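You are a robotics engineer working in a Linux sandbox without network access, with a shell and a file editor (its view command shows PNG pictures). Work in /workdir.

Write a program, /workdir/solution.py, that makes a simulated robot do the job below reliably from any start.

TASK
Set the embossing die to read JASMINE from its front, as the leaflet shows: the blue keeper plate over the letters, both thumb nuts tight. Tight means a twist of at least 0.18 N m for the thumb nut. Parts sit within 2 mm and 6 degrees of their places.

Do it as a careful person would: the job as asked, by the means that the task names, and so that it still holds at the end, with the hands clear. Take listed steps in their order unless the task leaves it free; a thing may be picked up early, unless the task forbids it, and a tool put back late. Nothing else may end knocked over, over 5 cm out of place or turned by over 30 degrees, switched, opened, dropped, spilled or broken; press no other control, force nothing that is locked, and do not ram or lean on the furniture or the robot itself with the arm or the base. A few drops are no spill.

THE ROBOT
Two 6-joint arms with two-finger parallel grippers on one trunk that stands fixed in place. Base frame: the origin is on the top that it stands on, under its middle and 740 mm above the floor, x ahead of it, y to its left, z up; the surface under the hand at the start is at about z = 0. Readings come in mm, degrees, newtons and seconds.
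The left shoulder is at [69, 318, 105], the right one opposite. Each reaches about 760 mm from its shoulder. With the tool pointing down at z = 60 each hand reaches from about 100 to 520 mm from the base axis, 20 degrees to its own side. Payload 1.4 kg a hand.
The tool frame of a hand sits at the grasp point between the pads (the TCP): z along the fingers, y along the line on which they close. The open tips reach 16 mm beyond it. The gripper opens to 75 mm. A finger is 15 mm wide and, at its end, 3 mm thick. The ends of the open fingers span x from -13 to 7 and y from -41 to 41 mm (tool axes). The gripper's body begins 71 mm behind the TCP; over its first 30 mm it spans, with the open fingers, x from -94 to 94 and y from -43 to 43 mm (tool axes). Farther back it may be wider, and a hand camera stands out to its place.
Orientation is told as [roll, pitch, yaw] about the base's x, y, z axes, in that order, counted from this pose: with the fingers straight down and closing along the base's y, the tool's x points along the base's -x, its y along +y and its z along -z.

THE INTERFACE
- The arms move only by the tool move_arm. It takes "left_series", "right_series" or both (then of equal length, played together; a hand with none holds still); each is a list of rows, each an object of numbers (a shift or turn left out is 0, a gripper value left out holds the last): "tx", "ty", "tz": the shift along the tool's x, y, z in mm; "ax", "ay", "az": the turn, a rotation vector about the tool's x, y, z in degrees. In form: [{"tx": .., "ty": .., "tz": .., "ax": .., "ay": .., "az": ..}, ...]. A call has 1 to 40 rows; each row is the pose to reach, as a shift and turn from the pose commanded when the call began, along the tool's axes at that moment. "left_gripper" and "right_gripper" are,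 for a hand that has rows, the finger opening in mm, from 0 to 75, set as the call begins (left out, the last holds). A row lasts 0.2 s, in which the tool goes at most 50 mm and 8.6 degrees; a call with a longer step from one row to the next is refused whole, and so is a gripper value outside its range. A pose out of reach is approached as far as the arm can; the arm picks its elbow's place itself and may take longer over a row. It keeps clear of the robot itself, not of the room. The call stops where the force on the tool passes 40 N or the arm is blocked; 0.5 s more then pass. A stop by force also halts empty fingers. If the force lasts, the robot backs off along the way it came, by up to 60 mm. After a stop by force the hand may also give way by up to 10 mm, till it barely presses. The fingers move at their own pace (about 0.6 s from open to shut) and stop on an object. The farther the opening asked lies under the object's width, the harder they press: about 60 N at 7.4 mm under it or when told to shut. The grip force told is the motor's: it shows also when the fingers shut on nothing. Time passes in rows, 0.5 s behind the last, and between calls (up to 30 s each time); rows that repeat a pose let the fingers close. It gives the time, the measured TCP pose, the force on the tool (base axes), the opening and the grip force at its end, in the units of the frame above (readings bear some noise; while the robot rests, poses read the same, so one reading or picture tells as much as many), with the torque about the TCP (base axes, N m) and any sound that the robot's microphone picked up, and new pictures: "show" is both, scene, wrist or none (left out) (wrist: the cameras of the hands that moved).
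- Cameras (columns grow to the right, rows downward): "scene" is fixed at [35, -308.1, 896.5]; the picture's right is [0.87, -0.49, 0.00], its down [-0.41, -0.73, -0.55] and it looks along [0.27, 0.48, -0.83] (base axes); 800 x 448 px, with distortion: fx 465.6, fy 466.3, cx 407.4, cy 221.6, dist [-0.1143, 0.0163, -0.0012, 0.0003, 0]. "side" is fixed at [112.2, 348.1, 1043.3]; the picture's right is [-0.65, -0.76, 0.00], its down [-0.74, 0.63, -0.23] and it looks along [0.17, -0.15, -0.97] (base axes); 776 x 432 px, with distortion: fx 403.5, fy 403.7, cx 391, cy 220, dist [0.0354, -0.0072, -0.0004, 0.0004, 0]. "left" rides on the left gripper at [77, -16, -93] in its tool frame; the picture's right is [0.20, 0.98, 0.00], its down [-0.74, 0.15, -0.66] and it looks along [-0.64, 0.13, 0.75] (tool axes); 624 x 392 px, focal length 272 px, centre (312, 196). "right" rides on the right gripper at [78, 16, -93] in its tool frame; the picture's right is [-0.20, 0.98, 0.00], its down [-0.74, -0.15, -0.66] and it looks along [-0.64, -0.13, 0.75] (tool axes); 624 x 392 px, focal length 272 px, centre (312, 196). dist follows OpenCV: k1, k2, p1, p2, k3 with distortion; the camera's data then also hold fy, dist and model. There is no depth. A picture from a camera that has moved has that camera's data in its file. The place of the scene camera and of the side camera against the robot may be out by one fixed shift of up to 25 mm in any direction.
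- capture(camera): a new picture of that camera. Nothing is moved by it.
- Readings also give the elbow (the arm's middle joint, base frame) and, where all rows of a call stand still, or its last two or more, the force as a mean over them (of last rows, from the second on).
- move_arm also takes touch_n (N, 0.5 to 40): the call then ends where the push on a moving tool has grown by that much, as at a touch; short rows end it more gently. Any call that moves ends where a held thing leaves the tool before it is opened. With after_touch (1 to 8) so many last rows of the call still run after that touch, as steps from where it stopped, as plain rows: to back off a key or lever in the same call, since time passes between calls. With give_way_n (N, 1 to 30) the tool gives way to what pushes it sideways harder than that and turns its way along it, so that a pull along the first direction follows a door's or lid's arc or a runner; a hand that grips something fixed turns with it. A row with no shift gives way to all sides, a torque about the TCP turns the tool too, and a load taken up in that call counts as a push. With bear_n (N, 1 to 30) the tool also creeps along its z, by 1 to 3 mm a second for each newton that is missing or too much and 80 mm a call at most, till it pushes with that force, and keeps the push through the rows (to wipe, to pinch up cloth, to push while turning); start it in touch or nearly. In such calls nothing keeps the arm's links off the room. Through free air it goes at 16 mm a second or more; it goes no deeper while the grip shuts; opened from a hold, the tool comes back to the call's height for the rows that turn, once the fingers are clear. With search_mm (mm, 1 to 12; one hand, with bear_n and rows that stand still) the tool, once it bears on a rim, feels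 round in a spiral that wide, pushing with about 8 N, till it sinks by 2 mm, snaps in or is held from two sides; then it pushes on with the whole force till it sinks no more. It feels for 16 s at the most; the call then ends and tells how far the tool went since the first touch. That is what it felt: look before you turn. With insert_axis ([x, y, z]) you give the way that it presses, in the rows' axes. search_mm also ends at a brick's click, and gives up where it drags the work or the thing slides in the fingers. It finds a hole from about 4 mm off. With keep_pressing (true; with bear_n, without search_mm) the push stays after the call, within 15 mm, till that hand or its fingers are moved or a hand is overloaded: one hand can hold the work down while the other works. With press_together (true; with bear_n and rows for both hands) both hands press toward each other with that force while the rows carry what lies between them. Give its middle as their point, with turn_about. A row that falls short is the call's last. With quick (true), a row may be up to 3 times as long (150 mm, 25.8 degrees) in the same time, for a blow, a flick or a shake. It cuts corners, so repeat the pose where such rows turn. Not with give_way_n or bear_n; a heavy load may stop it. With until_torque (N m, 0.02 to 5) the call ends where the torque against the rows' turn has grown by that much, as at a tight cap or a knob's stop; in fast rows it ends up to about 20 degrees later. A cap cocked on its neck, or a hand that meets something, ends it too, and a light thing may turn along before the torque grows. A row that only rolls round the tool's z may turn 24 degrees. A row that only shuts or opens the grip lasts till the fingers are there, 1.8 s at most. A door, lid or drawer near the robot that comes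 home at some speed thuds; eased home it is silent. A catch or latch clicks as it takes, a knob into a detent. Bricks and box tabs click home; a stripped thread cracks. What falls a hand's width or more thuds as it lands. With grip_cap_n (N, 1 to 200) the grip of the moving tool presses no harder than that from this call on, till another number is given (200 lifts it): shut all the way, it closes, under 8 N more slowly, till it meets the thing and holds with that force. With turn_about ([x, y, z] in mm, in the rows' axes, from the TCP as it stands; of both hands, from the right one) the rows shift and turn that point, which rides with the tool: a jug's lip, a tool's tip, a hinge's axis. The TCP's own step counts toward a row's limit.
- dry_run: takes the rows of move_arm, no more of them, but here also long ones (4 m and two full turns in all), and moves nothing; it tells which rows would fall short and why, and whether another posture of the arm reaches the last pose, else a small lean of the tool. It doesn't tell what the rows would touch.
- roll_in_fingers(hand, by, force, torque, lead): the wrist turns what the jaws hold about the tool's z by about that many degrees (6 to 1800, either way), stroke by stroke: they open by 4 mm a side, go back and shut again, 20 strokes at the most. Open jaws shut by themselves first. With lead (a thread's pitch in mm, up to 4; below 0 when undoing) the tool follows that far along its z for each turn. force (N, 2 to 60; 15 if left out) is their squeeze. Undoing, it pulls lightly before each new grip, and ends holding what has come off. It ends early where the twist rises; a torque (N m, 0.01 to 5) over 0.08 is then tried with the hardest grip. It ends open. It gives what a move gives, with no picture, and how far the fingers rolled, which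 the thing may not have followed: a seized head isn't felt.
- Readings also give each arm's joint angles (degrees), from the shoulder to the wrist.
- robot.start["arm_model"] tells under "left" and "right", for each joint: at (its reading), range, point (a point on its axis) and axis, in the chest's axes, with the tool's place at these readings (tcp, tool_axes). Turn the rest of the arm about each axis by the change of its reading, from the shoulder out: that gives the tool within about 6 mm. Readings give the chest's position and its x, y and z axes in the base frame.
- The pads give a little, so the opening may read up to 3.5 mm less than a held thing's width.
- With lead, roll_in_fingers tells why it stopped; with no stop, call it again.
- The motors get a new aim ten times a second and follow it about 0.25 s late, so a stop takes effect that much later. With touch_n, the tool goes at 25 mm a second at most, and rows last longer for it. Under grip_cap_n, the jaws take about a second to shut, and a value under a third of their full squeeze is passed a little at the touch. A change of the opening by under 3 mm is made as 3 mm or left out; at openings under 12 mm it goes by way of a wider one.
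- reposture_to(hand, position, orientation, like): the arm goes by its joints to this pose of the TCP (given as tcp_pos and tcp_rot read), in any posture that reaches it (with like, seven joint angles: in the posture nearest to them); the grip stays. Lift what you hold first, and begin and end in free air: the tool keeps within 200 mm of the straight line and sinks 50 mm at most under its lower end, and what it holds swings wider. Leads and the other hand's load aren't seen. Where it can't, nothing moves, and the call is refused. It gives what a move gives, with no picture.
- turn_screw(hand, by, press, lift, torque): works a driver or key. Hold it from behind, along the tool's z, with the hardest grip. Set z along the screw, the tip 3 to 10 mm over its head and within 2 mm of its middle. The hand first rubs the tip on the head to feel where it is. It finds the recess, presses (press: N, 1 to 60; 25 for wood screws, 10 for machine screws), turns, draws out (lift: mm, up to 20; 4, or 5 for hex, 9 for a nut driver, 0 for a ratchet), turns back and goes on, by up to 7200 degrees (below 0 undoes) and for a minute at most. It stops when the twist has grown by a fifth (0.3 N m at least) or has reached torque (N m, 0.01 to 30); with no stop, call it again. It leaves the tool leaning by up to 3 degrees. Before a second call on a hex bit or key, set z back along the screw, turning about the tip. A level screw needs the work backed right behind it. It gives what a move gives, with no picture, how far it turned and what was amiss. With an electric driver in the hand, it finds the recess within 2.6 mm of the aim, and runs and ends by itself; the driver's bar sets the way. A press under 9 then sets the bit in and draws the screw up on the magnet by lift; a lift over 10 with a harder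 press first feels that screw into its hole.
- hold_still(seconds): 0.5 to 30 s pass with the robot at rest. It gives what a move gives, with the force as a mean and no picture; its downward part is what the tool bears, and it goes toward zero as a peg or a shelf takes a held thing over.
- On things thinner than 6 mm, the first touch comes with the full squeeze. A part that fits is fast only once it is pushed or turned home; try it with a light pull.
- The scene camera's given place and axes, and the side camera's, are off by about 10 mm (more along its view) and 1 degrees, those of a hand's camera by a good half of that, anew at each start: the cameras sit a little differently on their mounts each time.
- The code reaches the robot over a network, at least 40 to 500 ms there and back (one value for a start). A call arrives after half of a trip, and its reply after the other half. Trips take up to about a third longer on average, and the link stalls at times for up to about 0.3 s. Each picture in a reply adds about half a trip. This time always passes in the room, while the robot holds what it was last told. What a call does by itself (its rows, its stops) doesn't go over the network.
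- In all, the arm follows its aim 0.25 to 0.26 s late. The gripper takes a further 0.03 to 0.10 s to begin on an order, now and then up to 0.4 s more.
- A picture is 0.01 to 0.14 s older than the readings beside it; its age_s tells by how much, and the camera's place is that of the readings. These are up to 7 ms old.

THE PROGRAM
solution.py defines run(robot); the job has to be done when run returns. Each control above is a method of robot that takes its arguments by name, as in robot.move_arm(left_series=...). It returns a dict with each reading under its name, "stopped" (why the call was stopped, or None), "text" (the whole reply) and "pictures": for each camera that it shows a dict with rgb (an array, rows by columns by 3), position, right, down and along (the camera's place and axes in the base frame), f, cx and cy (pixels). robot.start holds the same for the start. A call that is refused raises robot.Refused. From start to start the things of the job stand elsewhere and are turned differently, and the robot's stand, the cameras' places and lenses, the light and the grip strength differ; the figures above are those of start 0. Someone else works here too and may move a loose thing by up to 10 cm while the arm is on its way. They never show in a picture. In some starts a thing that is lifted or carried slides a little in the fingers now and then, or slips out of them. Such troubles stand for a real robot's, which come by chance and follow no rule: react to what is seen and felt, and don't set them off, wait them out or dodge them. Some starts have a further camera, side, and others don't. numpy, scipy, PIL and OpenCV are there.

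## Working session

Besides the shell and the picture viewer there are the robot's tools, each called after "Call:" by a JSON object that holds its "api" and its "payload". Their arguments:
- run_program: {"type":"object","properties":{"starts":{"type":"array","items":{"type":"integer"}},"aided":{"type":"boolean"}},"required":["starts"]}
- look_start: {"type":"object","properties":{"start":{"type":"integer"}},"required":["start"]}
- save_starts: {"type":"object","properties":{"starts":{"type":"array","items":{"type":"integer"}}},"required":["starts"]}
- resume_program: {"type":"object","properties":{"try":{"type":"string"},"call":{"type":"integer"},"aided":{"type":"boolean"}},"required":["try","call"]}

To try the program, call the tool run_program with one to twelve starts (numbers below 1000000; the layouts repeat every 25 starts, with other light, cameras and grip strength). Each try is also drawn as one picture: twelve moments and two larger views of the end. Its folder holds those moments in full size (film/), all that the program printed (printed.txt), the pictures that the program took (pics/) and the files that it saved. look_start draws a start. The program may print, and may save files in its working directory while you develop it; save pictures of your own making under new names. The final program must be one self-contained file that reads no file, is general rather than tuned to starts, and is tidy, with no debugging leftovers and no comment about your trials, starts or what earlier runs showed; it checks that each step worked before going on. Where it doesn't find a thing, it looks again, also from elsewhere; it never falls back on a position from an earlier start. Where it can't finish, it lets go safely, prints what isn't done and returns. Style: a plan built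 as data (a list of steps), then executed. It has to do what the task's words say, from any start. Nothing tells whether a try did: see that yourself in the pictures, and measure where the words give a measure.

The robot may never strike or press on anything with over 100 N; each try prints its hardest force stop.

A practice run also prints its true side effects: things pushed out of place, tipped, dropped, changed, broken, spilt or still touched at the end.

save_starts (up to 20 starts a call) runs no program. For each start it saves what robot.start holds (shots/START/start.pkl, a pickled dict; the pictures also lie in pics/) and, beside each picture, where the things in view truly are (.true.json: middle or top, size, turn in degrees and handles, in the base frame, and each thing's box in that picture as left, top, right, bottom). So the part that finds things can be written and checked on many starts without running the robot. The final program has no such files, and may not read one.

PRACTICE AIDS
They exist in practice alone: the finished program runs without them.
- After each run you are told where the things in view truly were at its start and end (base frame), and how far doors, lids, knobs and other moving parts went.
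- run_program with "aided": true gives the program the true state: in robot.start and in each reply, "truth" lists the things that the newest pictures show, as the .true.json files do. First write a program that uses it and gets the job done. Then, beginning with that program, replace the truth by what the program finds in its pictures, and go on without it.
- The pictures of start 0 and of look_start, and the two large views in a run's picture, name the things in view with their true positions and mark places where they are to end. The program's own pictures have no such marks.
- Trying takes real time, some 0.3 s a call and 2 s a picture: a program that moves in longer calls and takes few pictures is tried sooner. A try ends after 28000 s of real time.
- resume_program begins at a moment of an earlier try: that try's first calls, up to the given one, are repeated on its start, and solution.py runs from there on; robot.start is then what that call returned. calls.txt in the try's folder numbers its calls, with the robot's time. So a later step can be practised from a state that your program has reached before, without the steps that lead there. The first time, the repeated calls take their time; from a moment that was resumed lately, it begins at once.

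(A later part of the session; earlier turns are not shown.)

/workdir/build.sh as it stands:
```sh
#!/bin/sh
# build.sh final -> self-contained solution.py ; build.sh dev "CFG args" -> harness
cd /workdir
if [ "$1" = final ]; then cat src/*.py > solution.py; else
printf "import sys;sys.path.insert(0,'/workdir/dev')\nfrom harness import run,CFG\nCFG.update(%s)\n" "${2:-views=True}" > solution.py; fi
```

```bash
cd /workdir; awk 'length>120{print FILENAME":"FNR": "length}' src/*.py; cat src/00_head.py src/10_geo.py src/20_arm.py src/40_room.py
```

```text
src/30_view.py:74: 126
src/32_edges.py:4: 123
src/32_edges.py:119: 121
src/32_edges.py:120: 122
src/32_edges.py:134: 125
src/40_room.py:89: 121
src/40_room.py:103: 137
src/50_hand.py:97: 124
src/50_hand.py:129: 121
src/50_hand.py:191: 125
src/60_grasp.py:40: 123
src/70_bench.py:4: 122
src/70_bench.py:29: 122
src/70_bench.py:151: 121
src/70_bench.py:244: 126
src/70_bench.py:274: 121
src/70_bench.py:308: 121
src/70_bench.py:325: 121
src/70_bench.py:330: 121
src/80_job.py:82: 124
src/80_job.py:254: 142
src/80_job.py:284: 122
src/80_job.py:399: 124
"""Sets the embossing die to read JASMINE, lays the keeper plate over the letters and tightens both thumb nuts.

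The fixed cameras give rough places, and the hands' cameras the exact ones. The bolted-down die serves to learn how far
the arms' readings are off. The plan is a list of steps (SURVEY and assembly, at the end of the file); each step checks
its own result and is tried again after a trouble.
"""

import contextlib
import copy
import functools
import itertools

import cv2
import numpy as np
from scipy.optimize import least_squares, linear_sum_assignment
from scipy.sparse.csgraph import dijkstra
from scipy.spatial.transform import Rotation

# ---------------------------------------------------------------- poses (mm, degrees, 4 x 4 matrices, also in stacks)

UP = np.array([0.0, 0.0, 1.0])
TOOL_DOWN = np.diag([-1.0, 1.0, -1.0])


def rot(vector):
    vector = np.radians(np.asarray(vector, float))
    angle = np.linalg.norm(vector, axis=-1)[..., None, None] + 1e-12
    cross = np.zeros(vector.shape + (3,))
    cross[..., [2, 0, 1], [1, 2, 0]], cross[..., [1, 2, 0], [2, 0, 1]] = vector, -vector
    return np.eye(3) + np.sin(angle) / angle * cross + (1 - np.cos(angle)) / angle ** 2 * cross @ cross


def rot_vector(matrix):
    matrix = matrix[..., :3, :3]
    return np.degrees(Rotation.from_matrix(matrix.reshape(-1, 3, 3)).as_rotvec()).reshape(matrix.shape[:-1])


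def pose(position=(0, 0, 0), axes=np.eye(3)):
    result = np.zeros(np.broadcast_shapes(np.shape(position)[:-1], np.shape(axes)[:-2]) + (4, 4))
    result[..., :3, :3], result[..., :3, 3], result[..., 3, 3] = axes, position, 1
    return result


def flat(x, y, z, yaw=0.0):
    """A level pose."""
    return pose(np.stack(np.broadcast_arrays(x, y, z), -1), rot(np.multiply.outer(yaw, UP)))


def inverse(p):
    return np.linalg.inv(p)


def apply(p, points):
    points = np.asarray(points, float)
    return points @ np.swapaxes(p[..., :3, :3], -1, -2) + (p[..., None, :3, 3] if p.ndim > 2 and points.ndim > 1
                                                           else p[..., :3, 3])


def shifted(p, shift):
    """The pose moved along the base's axes."""
    return pose(p[..., :3, 3] + np.asarray(shift, float), p[..., :3, :3])


def nudge(step):
    """The small pose for six numbers: a shift and a rotation vector."""
    return pose(step[..., :3], rot(step[..., 3:6]))


def gap(a, b):
    """Shift and turn, along the base's axes, that lead from pose a to pose b."""
    turn = rot_vector(b[..., :3, :3] @ np.swapaxes(a[..., :3, :3], -1, -2))
    return np.concatenate([b[..., :3, 3] - a[..., :3, 3], turn], -1)


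def moved(p, step):
    """The pose after a shift and a turn about its own origin, both along the base's axes."""
    return pose(p[..., :3, 3] + step[..., :3], rot(step[..., 3:6]) @ p[..., :3, :3])


def yaw_of(p):
    return np.degrees(np.arctan2(p[1, 0], p[0, 0]))


def lean_of(p):
    return np.degrees(np.arccos(np.clip(p[2, 2], -1, 1)))


def wrap(angle, period=360.0):
    return (angle + period / 2) % period - period / 2


def norm(vector):
    return float(np.linalg.norm(vector))


def grid(xs, ys, z):
    return np.array([(x, y, z) for x in xs for y in ys], float)


# ---------------------------------------------------------------- the arms' geometry

SIDES = {"left": 1, "right": -1}
JOINT_LIMITS = np.array([[-148, 173], [-88, 118], [2, 175], [-88, 88], [2, 178], [-118, 118]], float)
JOINT_ZEROS = np.array([0, 0, 90, 0, 90, 0.0])
FLANGE = pose((131, 0, -44), np.array([[0, 0, 1], [0, 1, 0], [-1, 0, 0]]))


def joint_layout(side):
    """Where each joint sits on the link before it, and its axis."""
    s = SIDES[side]
    return (np.array([(60, 300 * s, 105), (20, 0, 0), (0, 0, 264), (245, 0, 60), (74, 0, 0), (35.3, 0, 0)]),
            np.array([(0, 0, -s), (0, 1, 0), (0, 1, 0), (0, 1, 0), (0, 0, s), (-s, 0, 0)], float))


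def link_poses(side, joints):
    """The poses of the six links and of the tool."""
    places, axes = joint_layout(side)
    steps = pose(places, rot(axes * (joints - JOINT_ZEROS)[..., None]))
    links = list(itertools.accumulate(np.moveaxis(steps, -3, 0), np.matmul))
    return links + [links[-1] @ FLANGE]


def solve_joints(side, tool):
    """The joint angles, elbow up, for a pose of the tool; NaN where it is out of reach."""
    s, x, z = SIDES[side], tool[..., :3, 0], tool[..., :3, 2]
    wrist = tool[..., :3, 3] - 166.3 * z - 44 * x - joint_layout(side)[0][0]
    swing = np.arctan2(wrist[..., 1], wrist[..., 0])
    outward = np.stack([np.cos(swing), np.sin(swing), 0 * swing], -1)
    yaw = np.arcsin(np.clip((z * np.cross(UP, outward)).sum(-1), -1, 1))
    pitch = np.arctan2(-z[..., 2], (z * outward).sum(-1))
    out = np.hypot(wrist[..., 0], wrist[..., 1]) - 20 - 74 * np.cos(pitch)
    up = wrist[..., 2] + 74 * np.sin(pitch)
    upper, fore = 264.0, np.hypot(245, 60)
    cosine = (out ** 2 + up ** 2 - upper ** 2 - fore ** 2) / (2 * upper * fore)
    bend = np.arccos(np.where(np.abs(cosine) <= 1, cosine, np.nan))
    shoulder = np.arctan2(out, up) - np.arctan2(fore * np.sin(bend), upper + fore * np.cos(bend))
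    elbow = bend + np.arctan2(60, 245)
    back = np.sin(pitch)[..., None] * outward + np.cos(pitch)[..., None] * UP
    roll = np.arctan2((x * np.cross(back, z)).sum(-1), -(x * back).sum(-1))
    return np.degrees(np.stack([-s * swing, shoulder, elbow, pitch - shoulder - elbow + np.pi / 2,
                                np.pi / 2 + s * yaw, -s * roll], -1))


# ---------------------------------------------------------------- the things on the bench, and room to move

SOLIDS = {
    "die": [(-126, 126, -32, 32, -DIE_TOP, 0), (-150, 150, -16, 16, -DIE_TOP, -12)]
           + [(x - 4, x + 4, -4, 4, 0, STUD_HEIGHT) for x in STUDS],
    "tray": [(-140, 140, -68, 68, 0, 4)] + [(-140, 140, y - 3, y + 3, 0, 14) for y in (-65, 65)]
            + [(x - 3, x + 3, -68, 68, 0, 14) for x in (-137, 137)],
    "block": [(-8, 8, -12, 12, 0, 8.3), (-8, 8, -9, 9, 7, 29)],
    "rest": [(-91, 91, -7, 7, 0, 14)] + [(x - 6, x + 6, -36, 36, 0, 14) for x in (-85, 85)],
    "plate": PLATE_BOXES,
    "nut": [(-13.5, 13.5, -13.5, 13.5, 0, NUT_TOP)],
    "leaflet": [(-210, 210, 0.49 * z - 64, 127 - 0.2 * z, z, z + 19) for z in range(0, 266, 19)],
    "stand": [(-44, 44, -44, 44, 0, 110), (-192, -140, -26, 26, 548, 900)]
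             + [(-0.35 * z - 14, 53 - 0.35 * z, -26, 26, z, z + 40) for z in range(110, 550, 40)]
             + [(24, 96, y - 102, y + 102, 0, 14) for y in (-300, 300)],
}
# Balls (x, y, z, radius) that cover a finger, y counted outward from its pad, and the rest of the hand.
FINGER_BALLS = np.array([(x, y, z, r) for xs, y, z, r in (
    ((4.5, -3), 1.5, 14.3, 2), ((4, -4, -11), 2.3, 6, 3), ((3, -8, -19), 3, -4, 4), ((2, -13, -27), 4, -15, 5.5),
    ((0, -19, -37), 7, -28, 8), ((-3, -26, -48), 10, -43, 11), ((-5, -30, -56, -80), 11, -60, 14)) for x in xs])
HAND_BALLS = np.array([(x, y, -82, 13) for x in (-77, -53, -29, -5) for y in (-35, 35)]
                      + [(x, y, -98, 27) for x in (-66, -20) for y in (-16, 16)]
                      + [(-44, 0, -130, 42), (-44, 0, -170, 45), (25, 0, -108, 20), (52, 0, -106, 20)]
                      + [(84, y, -95, 11.5) for y in (-20, 0, 20)] + [(72, y, -108, 19) for y in (-15, 15)], float)
LINK_BALLS = [(1, (0, 0, z), 52) for z in (66, 132, 198)] + [(2, (0, 0, 0), 58)] \
    + [(2, (x, 0, 60), 50) for x in (45, 95, 145, 195, 245)] + [(3, (60, 0, 0), 52)]

ARM_FEET = np.array([(60, y, z) for y in (-300, 300) for z in (40, 105)])


class Thing:
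    """Something on the bench. Its margin tells how far off its pose may be."""

    def __init__(self, kind, where, margin=0.0, letter=None):
        self.kind, self.pose, self.margin, self.letter = kind, where, margin, letter
        self.seat = None  # its place on the die, once it is there
        self.fallen = False  # it may lie any way up, and on top of other things

    def __str__(self):
        return f"letter {self.letter or 'block'}" if self.kind == "block" else self.kind

    @property
    def toppled(self):
        return self.fallen and self.kind in STANCES

    @property
    def middle(self):
        return apply(self.pose, MIDDLES[self.kind] * UP)

    def balls(self):
        """Balls that cover the thing while it is carried."""
        if self.kind == "plate":
            return np.array([(x, y, 4, 6) for x in np.linspace(-119, 119, 13) for y in (-19, 19)])
        return np.array([(0, 0, 9, 13.0), (0, 0, 19 if self.kind == "block" else 9, 12)])

    def distance(self, points):
        boxes = np.array(SOLIDS[self.kind], float).reshape(-1, 3, 2)
        outside = np.abs(apply(inverse(self.pose), points)[..., None, :] - boxes.mean(2)) - np.ptp(boxes, axis=2) / 2
        distances = np.linalg.norm(np.maximum(outside, 0), axis=-1) + np.minimum(outside.max(-1), 0)
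        return distances.min(-1) - self.margin

    def shape(self, held=False):
        if self.kind == "block":
            return block_shape(None if self.fallen else self.letter, ANY if held else LIGHT)
        return {"die": die_shape, "plate": plate_shape, "nut": nut_shape}[self.kind]

    def hides(self, points, eye):
        local = inverse(self.pose)
        return behind_boxes(apply(local, points), apply(local, eye), SOLIDS[self.kind], 0.5)


def corners_of(boxes):
    return np.array([corner for box in boxes for corner in itertools.product(*np.reshape(box, (3, 2)))])


def apart(thing, other):
    return norm(thing.pose[:2, 3] - other.pose[:2, 3])


def arm_balls(links, tools, opening, extra=()):
    """Centres and radii of balls that cover an arm; extra balls ride with its tool."""
    finger = FINGER_BALLS + (0, opening / 2, 0, 0)
    hand = np.vstack([finger, finger * (1, -1, 1, 1), HAND_BALLS, *extra])
    centres = [apply(tools, hand[:, :3])] + [apply(links[k], at)[:, None] for k, at, _ in LINK_BALLS]
    return np.concatenate(centres, 1), np.r_[hand[:, 3], [radius for _, _, radius in LINK_BALLS]]


def clearance(centres, radii, things, others=None, wary=0.0, enough=60.0):
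    """For each set of balls: how far it keeps from the bench top, the things and other balls; wary swells the things."""
    free = np.minimum(centres[..., 2] - radii, enough)
    for thing in things:
        extent = norm(np.abs(np.reshape(SOLIDS[thing.kind], (-1, 3, 2))).max((0, 2))) + thing.margin + enough
        near = np.linalg.norm(centres - thing.pose[:3, 3], axis=-1) - radii < extent
        if near.any():
            free[near] = np.minimum(free[near], thing.distance(centres[near]) - radii[np.nonzero(near)[1]] - wary)
    for centre, radius in zip(*others) if others else ():
        free = np.minimum(free, np.linalg.norm(centres - centre, axis=-1) - radii - radius)
    return free.min(1)


def own_clearance(centres, radii):
    """For each set of balls: how far the hand keeps from its own upper arm and from the feet of both arms."""
    hand, radii, upper_arm = centres[:, :-len(LINK_BALLS), None], radii[:-len(LINK_BALLS)], centres[:, None, -len(LINK_BALLS):][:, :, :3]
    return (np.minimum(np.linalg.norm(hand - upper_arm, axis=-1).min(2) - 68,
                       np.linalg.norm(hand - ARM_FEET, axis=-1).min(2) - 76) - radii).min(1)


def between(a, b, step):
    return np.linspace(a, b, int(np.abs(b - a).max() / step) + 2)


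def shortest_way(nodes, passable, patience):
    """A short chain of passable joint-space legs from the first node to the last, or None."""
    lengths = np.linalg.norm((nodes[:, None] - nodes) * (1, 1, 0.8, 0.5, 0.4, 0.25), axis=-1)
    costs = lengths + lengths ** 2 / 60 + 4
    is_free = functools.lru_cache(None)(lambda a, b: passable(nodes[a], nodes[b]))
    for _ in range(patience):
        total, before = dijkstra(costs, indices=0, return_predecessors=True)
        if not np.isfinite(total[-1]):
            return None
        chain = [len(nodes) - 1]
        while chain[0]:
            chain.insert(0, before[chain[0]])
        blocked = next((leg for leg in zip(chain, chain[1:]) if not is_free(*leg)), None)
        if blocked is None:
            way = [0]
            while way[-1] != chain[-1]:
                way.append(next(node for node in chain[::-1] if is_free(way[-1], node)))
            return nodes[way]
        costs[blocked] = costs[blocked[::-1]] = np.inf
    return None
```

```bash
cd /workdir; ./build.sh dev "views=True"; cat solution.py
```

```text
import sys;sys.path.insert(0,'/workdir/dev')
from harness import run,CFG
CFG.update(views=True)
```

Call:
{"api": "run_program", "payload": {"starts": [45,46,73,49,61], "aided": true}}

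```text
start 45: the program ran to its end; ended at 1879 s after 609 calls; force stops 0; side effects: none; picture: runs/050_start45/film.png
truly, at the start (base frame, mm): letter j block middle [353.0, 31.0, 19.0], turned 22.0 degrees; letter a block middle [309.0, 13.0, 19.0], turned 22.0 degrees; letter s block middle [332.0, 83.0, 19.0], turned 22.0 degrees; letter m block middle [199.0, 29.0, 19.0], turned 22.0 degrees; letter i block middle [288.0, 65.0, 19.0], turned 22.0 degrees; letter n block middle [176.0, -41.0, 19.0], turned 22.0 degrees; letter e block middle [220.0, -23.0, 19.0], turned 22.0 degrees; keeper plate middle [683.0, 72.0, 18.0], turned -13.0 degrees; thumb nut middle [696.0, -128.0, 9.0], turned -137.0 degrees; thumb nut middle [707.0, -43.0, 9.0], turned 12.0 degrees; leaflet middle [560.0, 261.0, 133.0], turned -4.0 degrees; letter o block middle [264.0, -5.0, 19.0], turned 22.0 degrees; letter l block middle [243.0, 47.0, 19.0], turned 22.0 degrees; letter tray middle [254.0, 21.0, 7.0], turned 22.0 degrees; letter t block middle [154.0, 10.0, 19.0], turned 22.0 degrees
truly, at the end (base frame, mm): letter j block middle [460.0, -40.0, 29.0], turned 1.0 degrees; letter a block middle [480.0, -40.0, 29.0], turned 1.0 degrees; letter s block middle [500.0, -40.0, 29.0], turned 1.0 degrees; letter m block middle [520.0, -40.0, 29.0], turned 1.0 degrees; letter i block middle [540.0, -40.0, 29.0], turned 1.0 degrees; letter n block middle [560.0, -40.0, 29.0], turned 1.0 degrees; letter e block middle [580.0, -40.0, 29.0], turned 1.0 degrees; keeper plate middle [520.0, -40.0, 28.0], turned 0.0 degrees; thumb nut middle [626.0, -40.0, 41.0], turned -84.0 degrees; thumb nut middle [414.0, -40.0, 41.0], turned 21.0 degrees

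start 46: the program ran to its end; ended at 1292 s after 432 calls; force stops 0; side effects: none; picture: runs/050_start46/film.png
truly, at the start (base frame, mm): letter j block middle [280.0, 487.0, 19.0], turned -110.0 degrees; letter a block middle [297.0, 532.0, 19.0], turned -110.0 degrees; letter s block middle [333.0, 468.0, 19.0], turned -110.0 degrees; letter m block middle [382.0, 603.0, 19.0], turned -110.0 degrees; letter i block middle [349.0, 513.0, 19.0], turned -110.0 degrees; letter n block middle [345.0, 667.0, 19.0], turned -110.0 degrees; letter e block middle [329.0, 622.0, 19.0], turned -110.0 degrees; keeper plate middle [437.0, 22.0, 18.0], turned -59.0 degrees; thumb nut middle [230.0, 42.0, 9.0], turned 125.0 degrees; thumb nut middle [221.0, -52.0, 9.0], turned -119.0 degrees; letter o block middle [313.0, 577.0, 19.0], turned -110.0 degrees; letter tray middle [339.0, 568.0, 7.0], turned -110.0 degrees; letter l block middle [365.0, 558.0, 19.0], turned -110.0 degrees; letter t block middle [398.0, 649.0, 19.0], turned -110.0 degrees; plate rest middle [437.0, 22.0, 7.0], turned -59.0 degrees
truly, at the end (base frame, mm): letter j block middle [310.0, 290.0, 29.0], turned -90.0 degrees; letter a block middle [310.0, 270.0, 29.0], turned -90.0 degrees; letter s block middle [310.0, 250.0, 29.0], turned -90.0 degrees; letter m block middle [310.0, 230.0, 29.0], turned -90.0 degrees; letter i block middle [310.0, 210.0, 29.0], turned -91.0 degrees; letter n block middle [310.0, 190.0, 29.0], turned -90.0 degrees; letter e block middle [310.0, 170.0, 29.0], turned -90.0 degrees; keeper plate middle [310.0, 230.0, 28.0], turned -90.0 degrees; thumb nut middle [310.0, 336.0, 41.0], turned 165.0 degrees; thumb nut middle [310.0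, 124.0, 41.0], turned -100.0 degrees; letter o block middle [313.0, 577.0, 19.0], turned -110.0 degrees; letter tray middle [339.0, 568.0, 7.0], turned -110.0 degrees; letter l block middle [365.0, 558.0, 19.0], turned -110.0 degrees; letter t block middle [398.0, 649.0, 19.0], turned -110.0 degrees; inner lid middle [270.0, -800.0, 8.0], turned -90.0 degrees
trouble with 'set the letter E': the left arm was stopped: stopped in row 9 (left hand): the held thing left the tool; the commanded pose is now the measured one

start 73: the program ran to its end; ended at 1489 s after 543 calls; force stops 0; side effects: none; picture: runs/050_start73/film.png
truly, at the start (base frame, mm): letter j block middle [493.0, 331.0, 19.0], turned -161.0 degrees; letter a block middle [539.0, 347.0, 19.0], turned -161.0 degrees; letter s block middle [512.0, 279.0, 19.0], turned -161.0 degrees; letter m block middle [648.0, 326.0, 19.0], turned -161.0 degrees; letter i block middle [557.0, 294.0, 19.0], turned -161.0 degrees; letter n block middle [675.0, 394.0, 19.0], turned -161.0 degrees; letter e block middle [629.0, 379.0, 19.0], turned -161.0 degrees; keeper plate middle [234.0, -73.0, 18.0], turned -150.0 degrees; thumb nut middle [118.0, 81.0, 9.0], turned 73.0 degrees; thumb nut middle [134.0, 161.0, 9.0], turned 106.0 degrees; leaflet middle [545.0, -64.0, 133.0], turned -137.0 degrees; plate rest middle [234.0, -73.0, 7.0], turned -150.0 degrees
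truly, at the end (base frame, mm): letter j block middle [354.0, 198.0, 29.0], turned -135.0 degrees; letter a block middle [339.0, 184.0, 29.0], turned -135.0 degrees; letter s block middle [325.0, 169.0, 29.0], turned -136.0 degrees; letter m block middle [311.0, 156.0, 29.0], turned -136.0 degrees; letter i block middle [297.0, 141.0, 29.0], turned -136.0 degrees; letter n block middle [282.0, 127.0, 29.0], turned -135.0 degrees; letter e block middle [268.0, 113.0, 29.0], turned -135.0 degrees; keeper plate middle [311.0, 155.0, 28.0], turned -135.0 degrees; thumb nut middle [386.0, 231.0, 41.0], turned 169.0 degrees; thumb nut middle [236.0, 81.0, 41.0], turned 157.0 degrees; letter o block middle [584.0, 363.0, 19.0], turned -161.0 degrees; letter tray middle [593.0, 337.0, 7.0], turned -161.0 degrees; letter l block middle [602.0, 310.0, 19.0], turned -161.0 degrees

start 49: the program ran to its end; ended at 1281 s after 417 calls; force stops 0; side effects: none; picture: runs/050_start49/film.png
truly, at the start (base frame, mm): letter j block middle [436.0, 399.0, 19.0], turned -90.0 degrees; letter a block middle [436.0, 447.0, 19.0], turned -90.0 degrees; letter s block middle [492.0, 399.0, 19.0], turned -90.0 degrees; letter m block middle [492.0, 543.0, 19.0], turned -90.0 degrees; letter i block middle [492.0, 447.0, 19.0], turned -90.0 degrees; letter n block middle [437.0, 591.0, 19.0], turned -90.0 degrees; letter e block middle [436.0, 543.0, 19.0], turned -90.0 degrees; keeper plate middle [450.0, -46.0, 18.0], turned -67.0 degrees; thumb nut middle [183.0, 180.0, 9.0], turned -85.0 degrees; thumb nut middle [252.0, 32.0, 9.0], turned -94.0 degrees; plate rest middle [450.0, -46.0, 7.0], turned -67.0 degrees; letter o block middle [436.0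, 495.0, 19.0], turned -90.0 degrees; letter t block middle [493.0, 591.0, 19.0], turned -90.0 degrees; letter tray middle [464.0, 495.0, 7.0], turned -90.0 degrees; letter l block middle [492.0, 495.0, 19.0], turned -90.0 degrees
truly, at the end (base frame, mm): letter j block middle [310.0, 290.0, 29.0], turned -91.0 degrees; letter a block middle [310.0, 270.0, 29.0], turned -90.0 degrees; letter s block middle [310.0, 250.0, 29.0], turned -91.0 degrees; letter m block middle [310.0, 230.0, 29.0], turned -90.0 degrees; letter i block middle [310.0, 210.0, 29.0], turned -90.0 degrees; letter n block middle [310.0, 190.0, 29.0], turned -90.0 degrees; letter e block middle [310.0, 170.0, 29.0], turned -91.0 degrees; keeper plate middle [310.0, 229.0, 28.0], turned -90.0 degrees; thumb nut middle [310.0, 124.0, 41.0], turned -38.0 degrees; thumb nut middle [310.0, 336.0, 41.0], turned -25.0 degrees; letter o block middle [436.0, 495.0, 19.0], turned -90.0 degrees; letter tray middle [464.0, 495.0, 7.0], turned -90.0 degrees; letter l block middle [492.0, 495.0, 19.0], turned -90.0 degrees; letter t block middle [493.0, 591.0, 19.0], turned -90.0 degrees

start 61: the program ran to its end; ended at 1204 s after 453 calls; force stops 0; side effects: none; picture: runs/050_start61/film.png
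truly, at the start (base frame, mm): letter j block middle [458.0, 424.0, 19.0], turned -157.0 degrees; letter a block middle [502.0, 443.0, 19.0], turned -157.0 degrees; letter s block middle [480.0, 373.0, 19.0], turned -157.0 degrees; letter m block middle [613.0, 429.0, 19.0], turned -157.0 degrees; letter i block middle [524.0, 391.0, 19.0], turned -157.0 degrees; letter n block middle [635.0, 499.0, 19.0], turned -157.0 degrees; letter e block middle [591.0, 480.0, 19.0], turned -157.0 degrees; keeper plate middle [183.0, -55.0, 18.0], turned -157.0 degrees; thumb nut middle [120.0, 78.0, 9.0], turned -160.0 degrees; thumb nut middle [105.0, 152.0, 9.0], turned -148.0 degrees; leaflet middle [560.0, -24.0, 133.0], turned -139.0 degrees; plate rest middle [183.0, -55.0, 7.0], turned -157.0 degrees; letter o block middle [547.0, 462.0, 19.0], turned -157.0 degrees; letter tray middle [558.0, 436.0, 7.0], turned -157.0 degrees; letter l block middle [568.0, 410.0, 19.0], turned -157.0 degrees
truly, at the end (base frame, mm): letter j block middle [354.0, 269.0, 29.0], turned -136.0 degrees; letter a block middle [339.0, 254.0, 29.0], turned -135.0 degrees; letter s block middle [325.0, 241.0, 29.0], turned -136.0 degrees; letter m block middle [311.0, 226.0, 29.0], turned -135.0 degrees; letter i block middle [297.0, 212.0, 29.0], turned -136.0 degrees; letter n block middle [283.0, 198.0, 29.0], turned -136.0 degrees; letter e block middle [269.0, 184.0, 29.0], turned -136.0 degrees; keeper plate middle [311.0, 225.0, 28.0], turned -135.0 degrees; thumb nut middle [386.0, 301.0, 41.0], turned -42.0 degrees; thumb nut middle [236.0, 151.0, 41.0], turned -127.0 degrees; letter o block middle [547.0, 462.0, 19.0], turned -157.0 degrees; letter tray middle [558.0, 436.0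, 7.0], turned -157.0 degrees; letter l block middle [568.0, 410.0, 19.0], turned -157.0 degrees
```

```bash
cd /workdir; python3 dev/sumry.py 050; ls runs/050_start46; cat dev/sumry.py
```

```text
050_start45 1878s  |0 front |50 nuts |65 parts l66> r66> r45> r66> |134 E r35+ |158 N r30+ |181 I r30+ |205 M r24+ |233 S r24~~-+ |269 A r16+ |284 J r16+ |305 word |308 plate r24+ |331 1 r0+ [right 225 10] h7.71 h3.77 h0.64T h-0.5TT |418 2 r45~+ [right 80 45] h7.33 h5.39 h3.21 h0.44T h-0.1TT |608 hands
050_start46 1292s  |0 front????????? |53 nuts |64 parts |64 E l0 !!73 stopped in row 9 (left hand): the held thing left the tool; the commanded pose is now the mea !!73 the left arm was stopped: stopped in row 9 (left hand): the held thing left the tool; the commanded pose is now the measured one l0+ |96 N l8+ |115 I l8+ |133 M l8+ |150 S l8+ |167 A l8+ |185 J l8+ |202 word |208 plate l8~~+ |235 1 l0+ [left 240 0] h7.54 h4.89 h2.49 h0.02T h-0.3TT |333 2 l0~~+ [left 235 0] h7.72 h4.29 h2.05 h-0.4T h-0.1TT |431 hands
050_start49 1281s  |0 front |46 nuts |62 parts |62 E l8+ |79 N l8+ |102 I l8+ |119 M l16+ |150 S l8+ |166 A l8+ |187 J l8+ |213 word |219 plate l24 l24+ |241 1 l0+ [left 245 0] h6.75 h4.42 h2.31 h-0.2TT |319 2 l0+ [left 235 0] h7.36 h3.33 h1.32 h-0.8T h-0.3TT |416 hands
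050_start61 1204s  |0 front |46 nuts |62 parts |62 E l30+ |87 N l42> l38> l8+ |128 I l16+ |147 M l30+ |170 S l8~~~~~+ |196 A l16+ |214 J l8+ |229 word |231 plate l0+ |253 1 l0~~-~~-+ [left 235 0] h6.50 h3.22 h1.42 h-0.8T h-1.2TT |356 2 l0+ [left 240 0] h8.32 h3.71 h1.88 h-1.1T h-0.6TT |452 hands
050_start73 1489s  |0 front |49 nuts |65 parts |65 E l30 l30+ |119 N l40>? l40> l8~~+ |194 I l16+ |214 M l35> l8+ |250 S l8+ |272 A l16+ |298 J l8+ |316 word |322 plate l0~+ |346 1 l0~~-~~-~+ [left 235 0] h6.86 h3.62 h1.43T h0.44T h-0.9TT |453 2 l0+ [left 240 0] h8.12 h3.28 h1.97 h-1.7T h-0.4TT |542 hands
calls.txt
ck_checkword_202.pkl
ck_clearhands_431.pkl
ck_fasten1_235.pkl
ck_fasten2_333.pkl
ck_fetchparts_64.pkl
ck_findfront_0.pkl
ck_findnuts_53.pkl
ck_layplate_208.pkl
ck_setA_167.pkl
ck_setE_64.pkl
ck_setI_115.pkl
ck_setJ_185.pkl
ck_setM_133.pkl
ck_setN_96.pkl
ck_setS_150.pkl
fall.pkl
film
film.png
log.pkl
out.txt
ov
pics
printed.txt
solution.py
views.pkl
# one-screen summary of runs: python3 dev/sumry.py 036
import sys,glob,re
for d in sorted(glob.glob(f'/workdir/runs/{sys.argv[1]}*')):
    o=[];t=0
    for l in open(d+'/out.txt'):
        m=re.match(r'\[(\d+)\|(\d+)s\] (.*)',l)
        if not m:continue
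        n,t,x=m.groups()
        if x.startswith('====='):o.append(f"\n  {n}|{t} {x.split()[1][:5]} {x.split()[-1]}:" if len(sys.argv)>2 else f" |{n} {x.split()[-1]}")
        elif x.startswith('move'):w=x.split();k=w.index('tilt');o.append(' '+w[k-3][0]+w[k+1]+('' if 'final' in x else '>'))
        elif x.startswith('work_in'):o.append('+' if 'True' in x else '-')
        elif x.startswith('rub'):o.append('~')
        elif x.startswith('spot') and 'NONE' in x:o.append('?')
        elif x.startswith('again NONE'):o.append('a?')
        elif x.startswith('die') and 'NONE' in x:o.append('d?')
        elif x.startswith('strokes'):o.append(' ['+x[8:]+']')
        elif x.startswith('nut height'):o.append(' h'+(x.split()[2][:4]))
        elif x.startswith('STOPPED'):o.append('T' if 'torque grew' in x else f' !!{n}{x[16:110]}')
        elif x.startswith('trouble'):o.append(f' !!{n}'+x.split("':")[1])
        elif x.startswith(('NOT','Trace')):o.append(' '+x[:40])
    print(d.split('/')[-1],t+'s',''.join(o))
```

View /workdir/runs/050_start46/film.png

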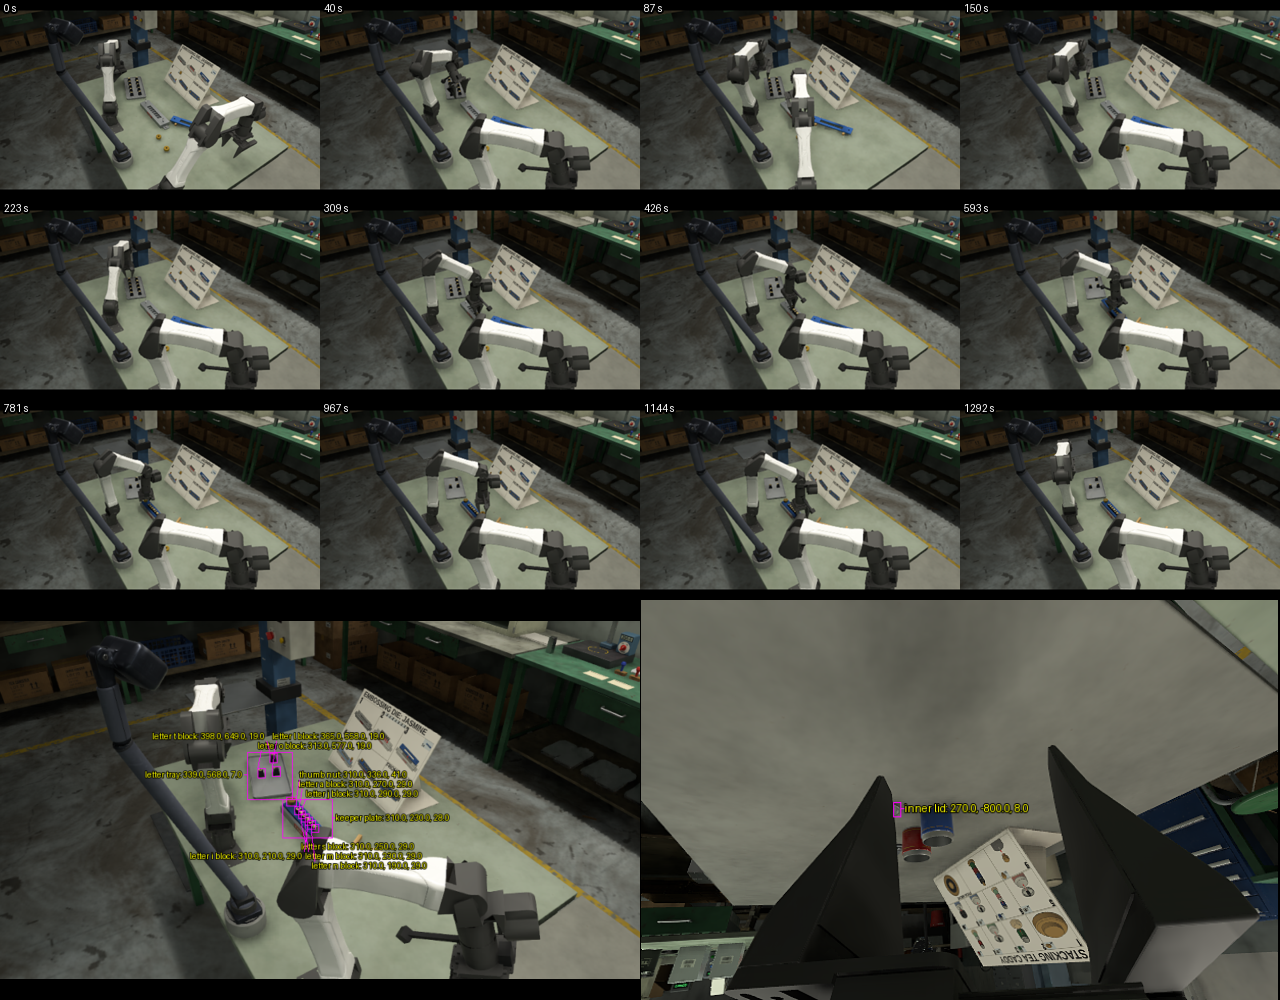

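```bash
cd /workdir; head -48 runs/050_start46/out.txt | cut -c1-200; ls runs/050_start46/ov | head -30
```

```text
[0|0s] ===== find the die and its front
[0|0s] leaflet [(array([642., 348.]), -93)] None
[6|11s] leaflet [(array([642., 348.]), -93)] None
[11|24s] mount 0.82 [-10.21   4.73   9.02   0.63  -0.2    0.57]
[12|26s] spot l die 150 [-13.5   -7.46  -0.03  -0.02  -0.03  -2.22] 0.87 561 [296. 233.  24.] 90 
[14|32s] spot l die 70 [ 0.64 -0.05  0.75 -0.2   0.63  1.46] 0.77 469 [297. 233.  24.] 91 
[16|41s] spot l die 70 [-0.15 -0.54  0.32  0.02  0.22 -1.14] 0.78 491 [297. 232.  24.] 90 
[18|51s] spot l die 70 [-0.15 -0.58  0.31 -0.53  0.24 -1.13] 0.80 540 [298. 232.  24.] 90 
[20|60s] spot l die 28 [ 0.47 -0.08  0.57  0.23  1.11  0.09] 0.81 447 [298. 232.  24.] 90 
[22|66s] spot l die 28 [ 0.84 -0.12 -0.65  0.02 -0.14 -0.01] 0.76 482 [298. 232.  24.] 90 
[24|70s] spot l die 28 [-0.65  1.02 -0.49 -0.06 -1.64  0.12] 0.86 546 [298. 233.  24.] 90 
[32|90s] mount 0.73 [-3.65 -5.72  4.71 -0.53 -0.28 -0.5 ]
[34|94s] spot r die 70 NONE 0.34 238 [298. 233.  24.] 90 
[36|100s] spot r die 70 NONE 0.37 240 [298. 233.  24.] 90 
[39|107s] spot r die 70 NONE 0.38 231 [298. 233.  24.] 90 
[41|113s] spot r die 70 NONE 0.39 254 [298. 233.  24.] 90 
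[43|117s] spot r die 70 NONE 0.46 296 [298. 233.  24.] 90 
[45|122s] spot r die 70 NONE 0.49 286 [298. 233.  24.] 90 
[48|129s] spot r die 70 NONE 0.33 234 [298. 233.  24.] 90 
[50|135s] spot r die 70 NONE 0.42 262 [298. 233.  24.] 90 
[53|143s] spot r die 70 NONE 0.41 258 [298. 233.  24.] 90 
[53|143s] front 1 {1: np.float32(0.48687124)}
[53|143s] done: find the die and its front
[53|143s] ===== find the letters, the plate and the nuts
[56|153s] spot l tray 150 [-15.   0.   0.   0.   0.   0.] None [325. 580.   0.] 72 ([339.0, 568.0, 7.0], -110.0, 0)
[58|157s] tray [('J', 266, 492, -111, 0), ('A', 282, 537, -111, 0), ('S', 319, 473, -105, 0), ('M', 368, 610, -108, 0), ('I', 335, 518, -111, 0), ('N', 331, 674, -108, 0), ('E', 314, 629, -108, 0), ('
[58|157s] leaflet [(array([642., 332.]), -90)] ([667.0, 333.0, 133.0], -93.0, 0, [0.0, 265.0])
[60|165s] spot l plate 150 [-13.2   -4.23   0.42   0.41   0.12   0.97] 0.87 339 [427.  26.  14.] 121 ([437.0, 22.0, 18.0], -59.0, 0)
[62|172s] spot l nut 150 [ 3.86  0.86 -0.6  -1.26  0.49  0.01] 0.93 67 [219.  43.   0.] 0 [([230.0, 42.0, 9.0], 125.0, 0), ([221.0, -52.0, 9.0], -119.0, 0)]
[64|176s] spot l nut 150 [ 2.76  1.11 -0.18 -0.78  1.1   0.  ] 0.94 67 [210. -51.   0.] 0 [([230.0, 42.0, 9.0], 125.0, 0), ([221.0, -52.0, 9.0], -119.0, 0)]
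[64|176s] done: find the letters, the plate and the nuts
[64|176s] ===== fetch the far parts
[64|176s] done: fetch the far parts
[64|176s] ===== set the letter E
[64|176s] move letter E left cost 2.6 tilt 0 final
[68|193s] spot l letter E 20 [-1.16 -1.38  1.21  0.38  0.12 -1.34] 0.81 108 [313. 628.   4.] -109 ([329.0, 622.0, 19.0], -110.0, 0)
[71|200s] again [-0.24  0.13  0.38  0.03  0.1   0.23] 0.50 62
[72|202s] play 2 0 None w 17.1 58.2 [ 0.02 -0.03 -0.01] [-2.  -1.7  1. ] 
[73|205s] STOPPED move_arm stopped in row 9 (left hand): the held thing left the tool; the commanded pose is now the measured one
[73|205s] trouble with 'set the letter E': the left arm was stopped: stopped in row 9 (left hand): the held thing left the tool; the commanded pose is now the measured one
[75|207s] play 2 0 None w 0.0 44.7 [ 0.01  0.02 -0.01] [ 0.4  0.2 -0.3] 
[79|217s] fallen? letter E 150 [(2, [313.0, 626.0, 19.0], 0.63, 62)] ([329.0, 622.0, 19.0], -109.0, 0)
[79|217s] spot l letter E 10 [ 0.28 -1.73  6.29  0.26  0.5   0.28] 0.74 96 [314. 626.   4.] -109 ([329.0, 622.0, 19.0], -109.0, 0)
[79|217s] spot l letter E 150 [ 0.28 -1.73  6.29  0.26  0.5   0.28] 0.74 96 [314. 626.   4.] -109 ([329.0, 622.0, 19.0], -109.0, 0)
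[79|217s] move letter E left cost 2.6 tilt 0 final
[82|226s] spot l letter E 20 [-0.45  1.56  0.91  0.34  0.31 -0.24] 0.76 96 [314. 627.   4.] -109 ([329.0, 622.0, 19.0], -109.0, 0)
[85|234s] again [-0.14  0.55  0.38  0.1  -0.02  0.39] 0.53 66
[86|236s] play 2 0 None w 17.1 57.9 [-0.01 -0.04 -0.03] [-1.5 -2.2 -0.5] 
0012_spot_die.jpg
0014_spot_die.jpg
0016_spot_die.jpg
0018_spot_die.jpg
0020_spot_die.jpg
0022_spot_die.jpg
0024_spot_die.jpg
0034_spot_die.jpg
0036_spot_die.jpg
0039_spot_die.jpg
0041_spot_die.jpg
0043_spot_die.jpg
0045_spot_die.jpg
0048_spot_die.jpg
0050_spot_die.jpg
0053_spot_die.jpg
0056_spot_tray.jpg
0060_spot_plate.jpg
0062_spot_nut.jpg
0064_spot_nut.jpg
0068_spot_block.jpg
0071_again.jpg
0079_fallen_block.jpg
0079_spot_block.jpg
0082_spot_block.jpg
0085_again.jpg
0089_die.jpg
0089_held.jpg
0092_die.jpg
0092_held.jpg
```

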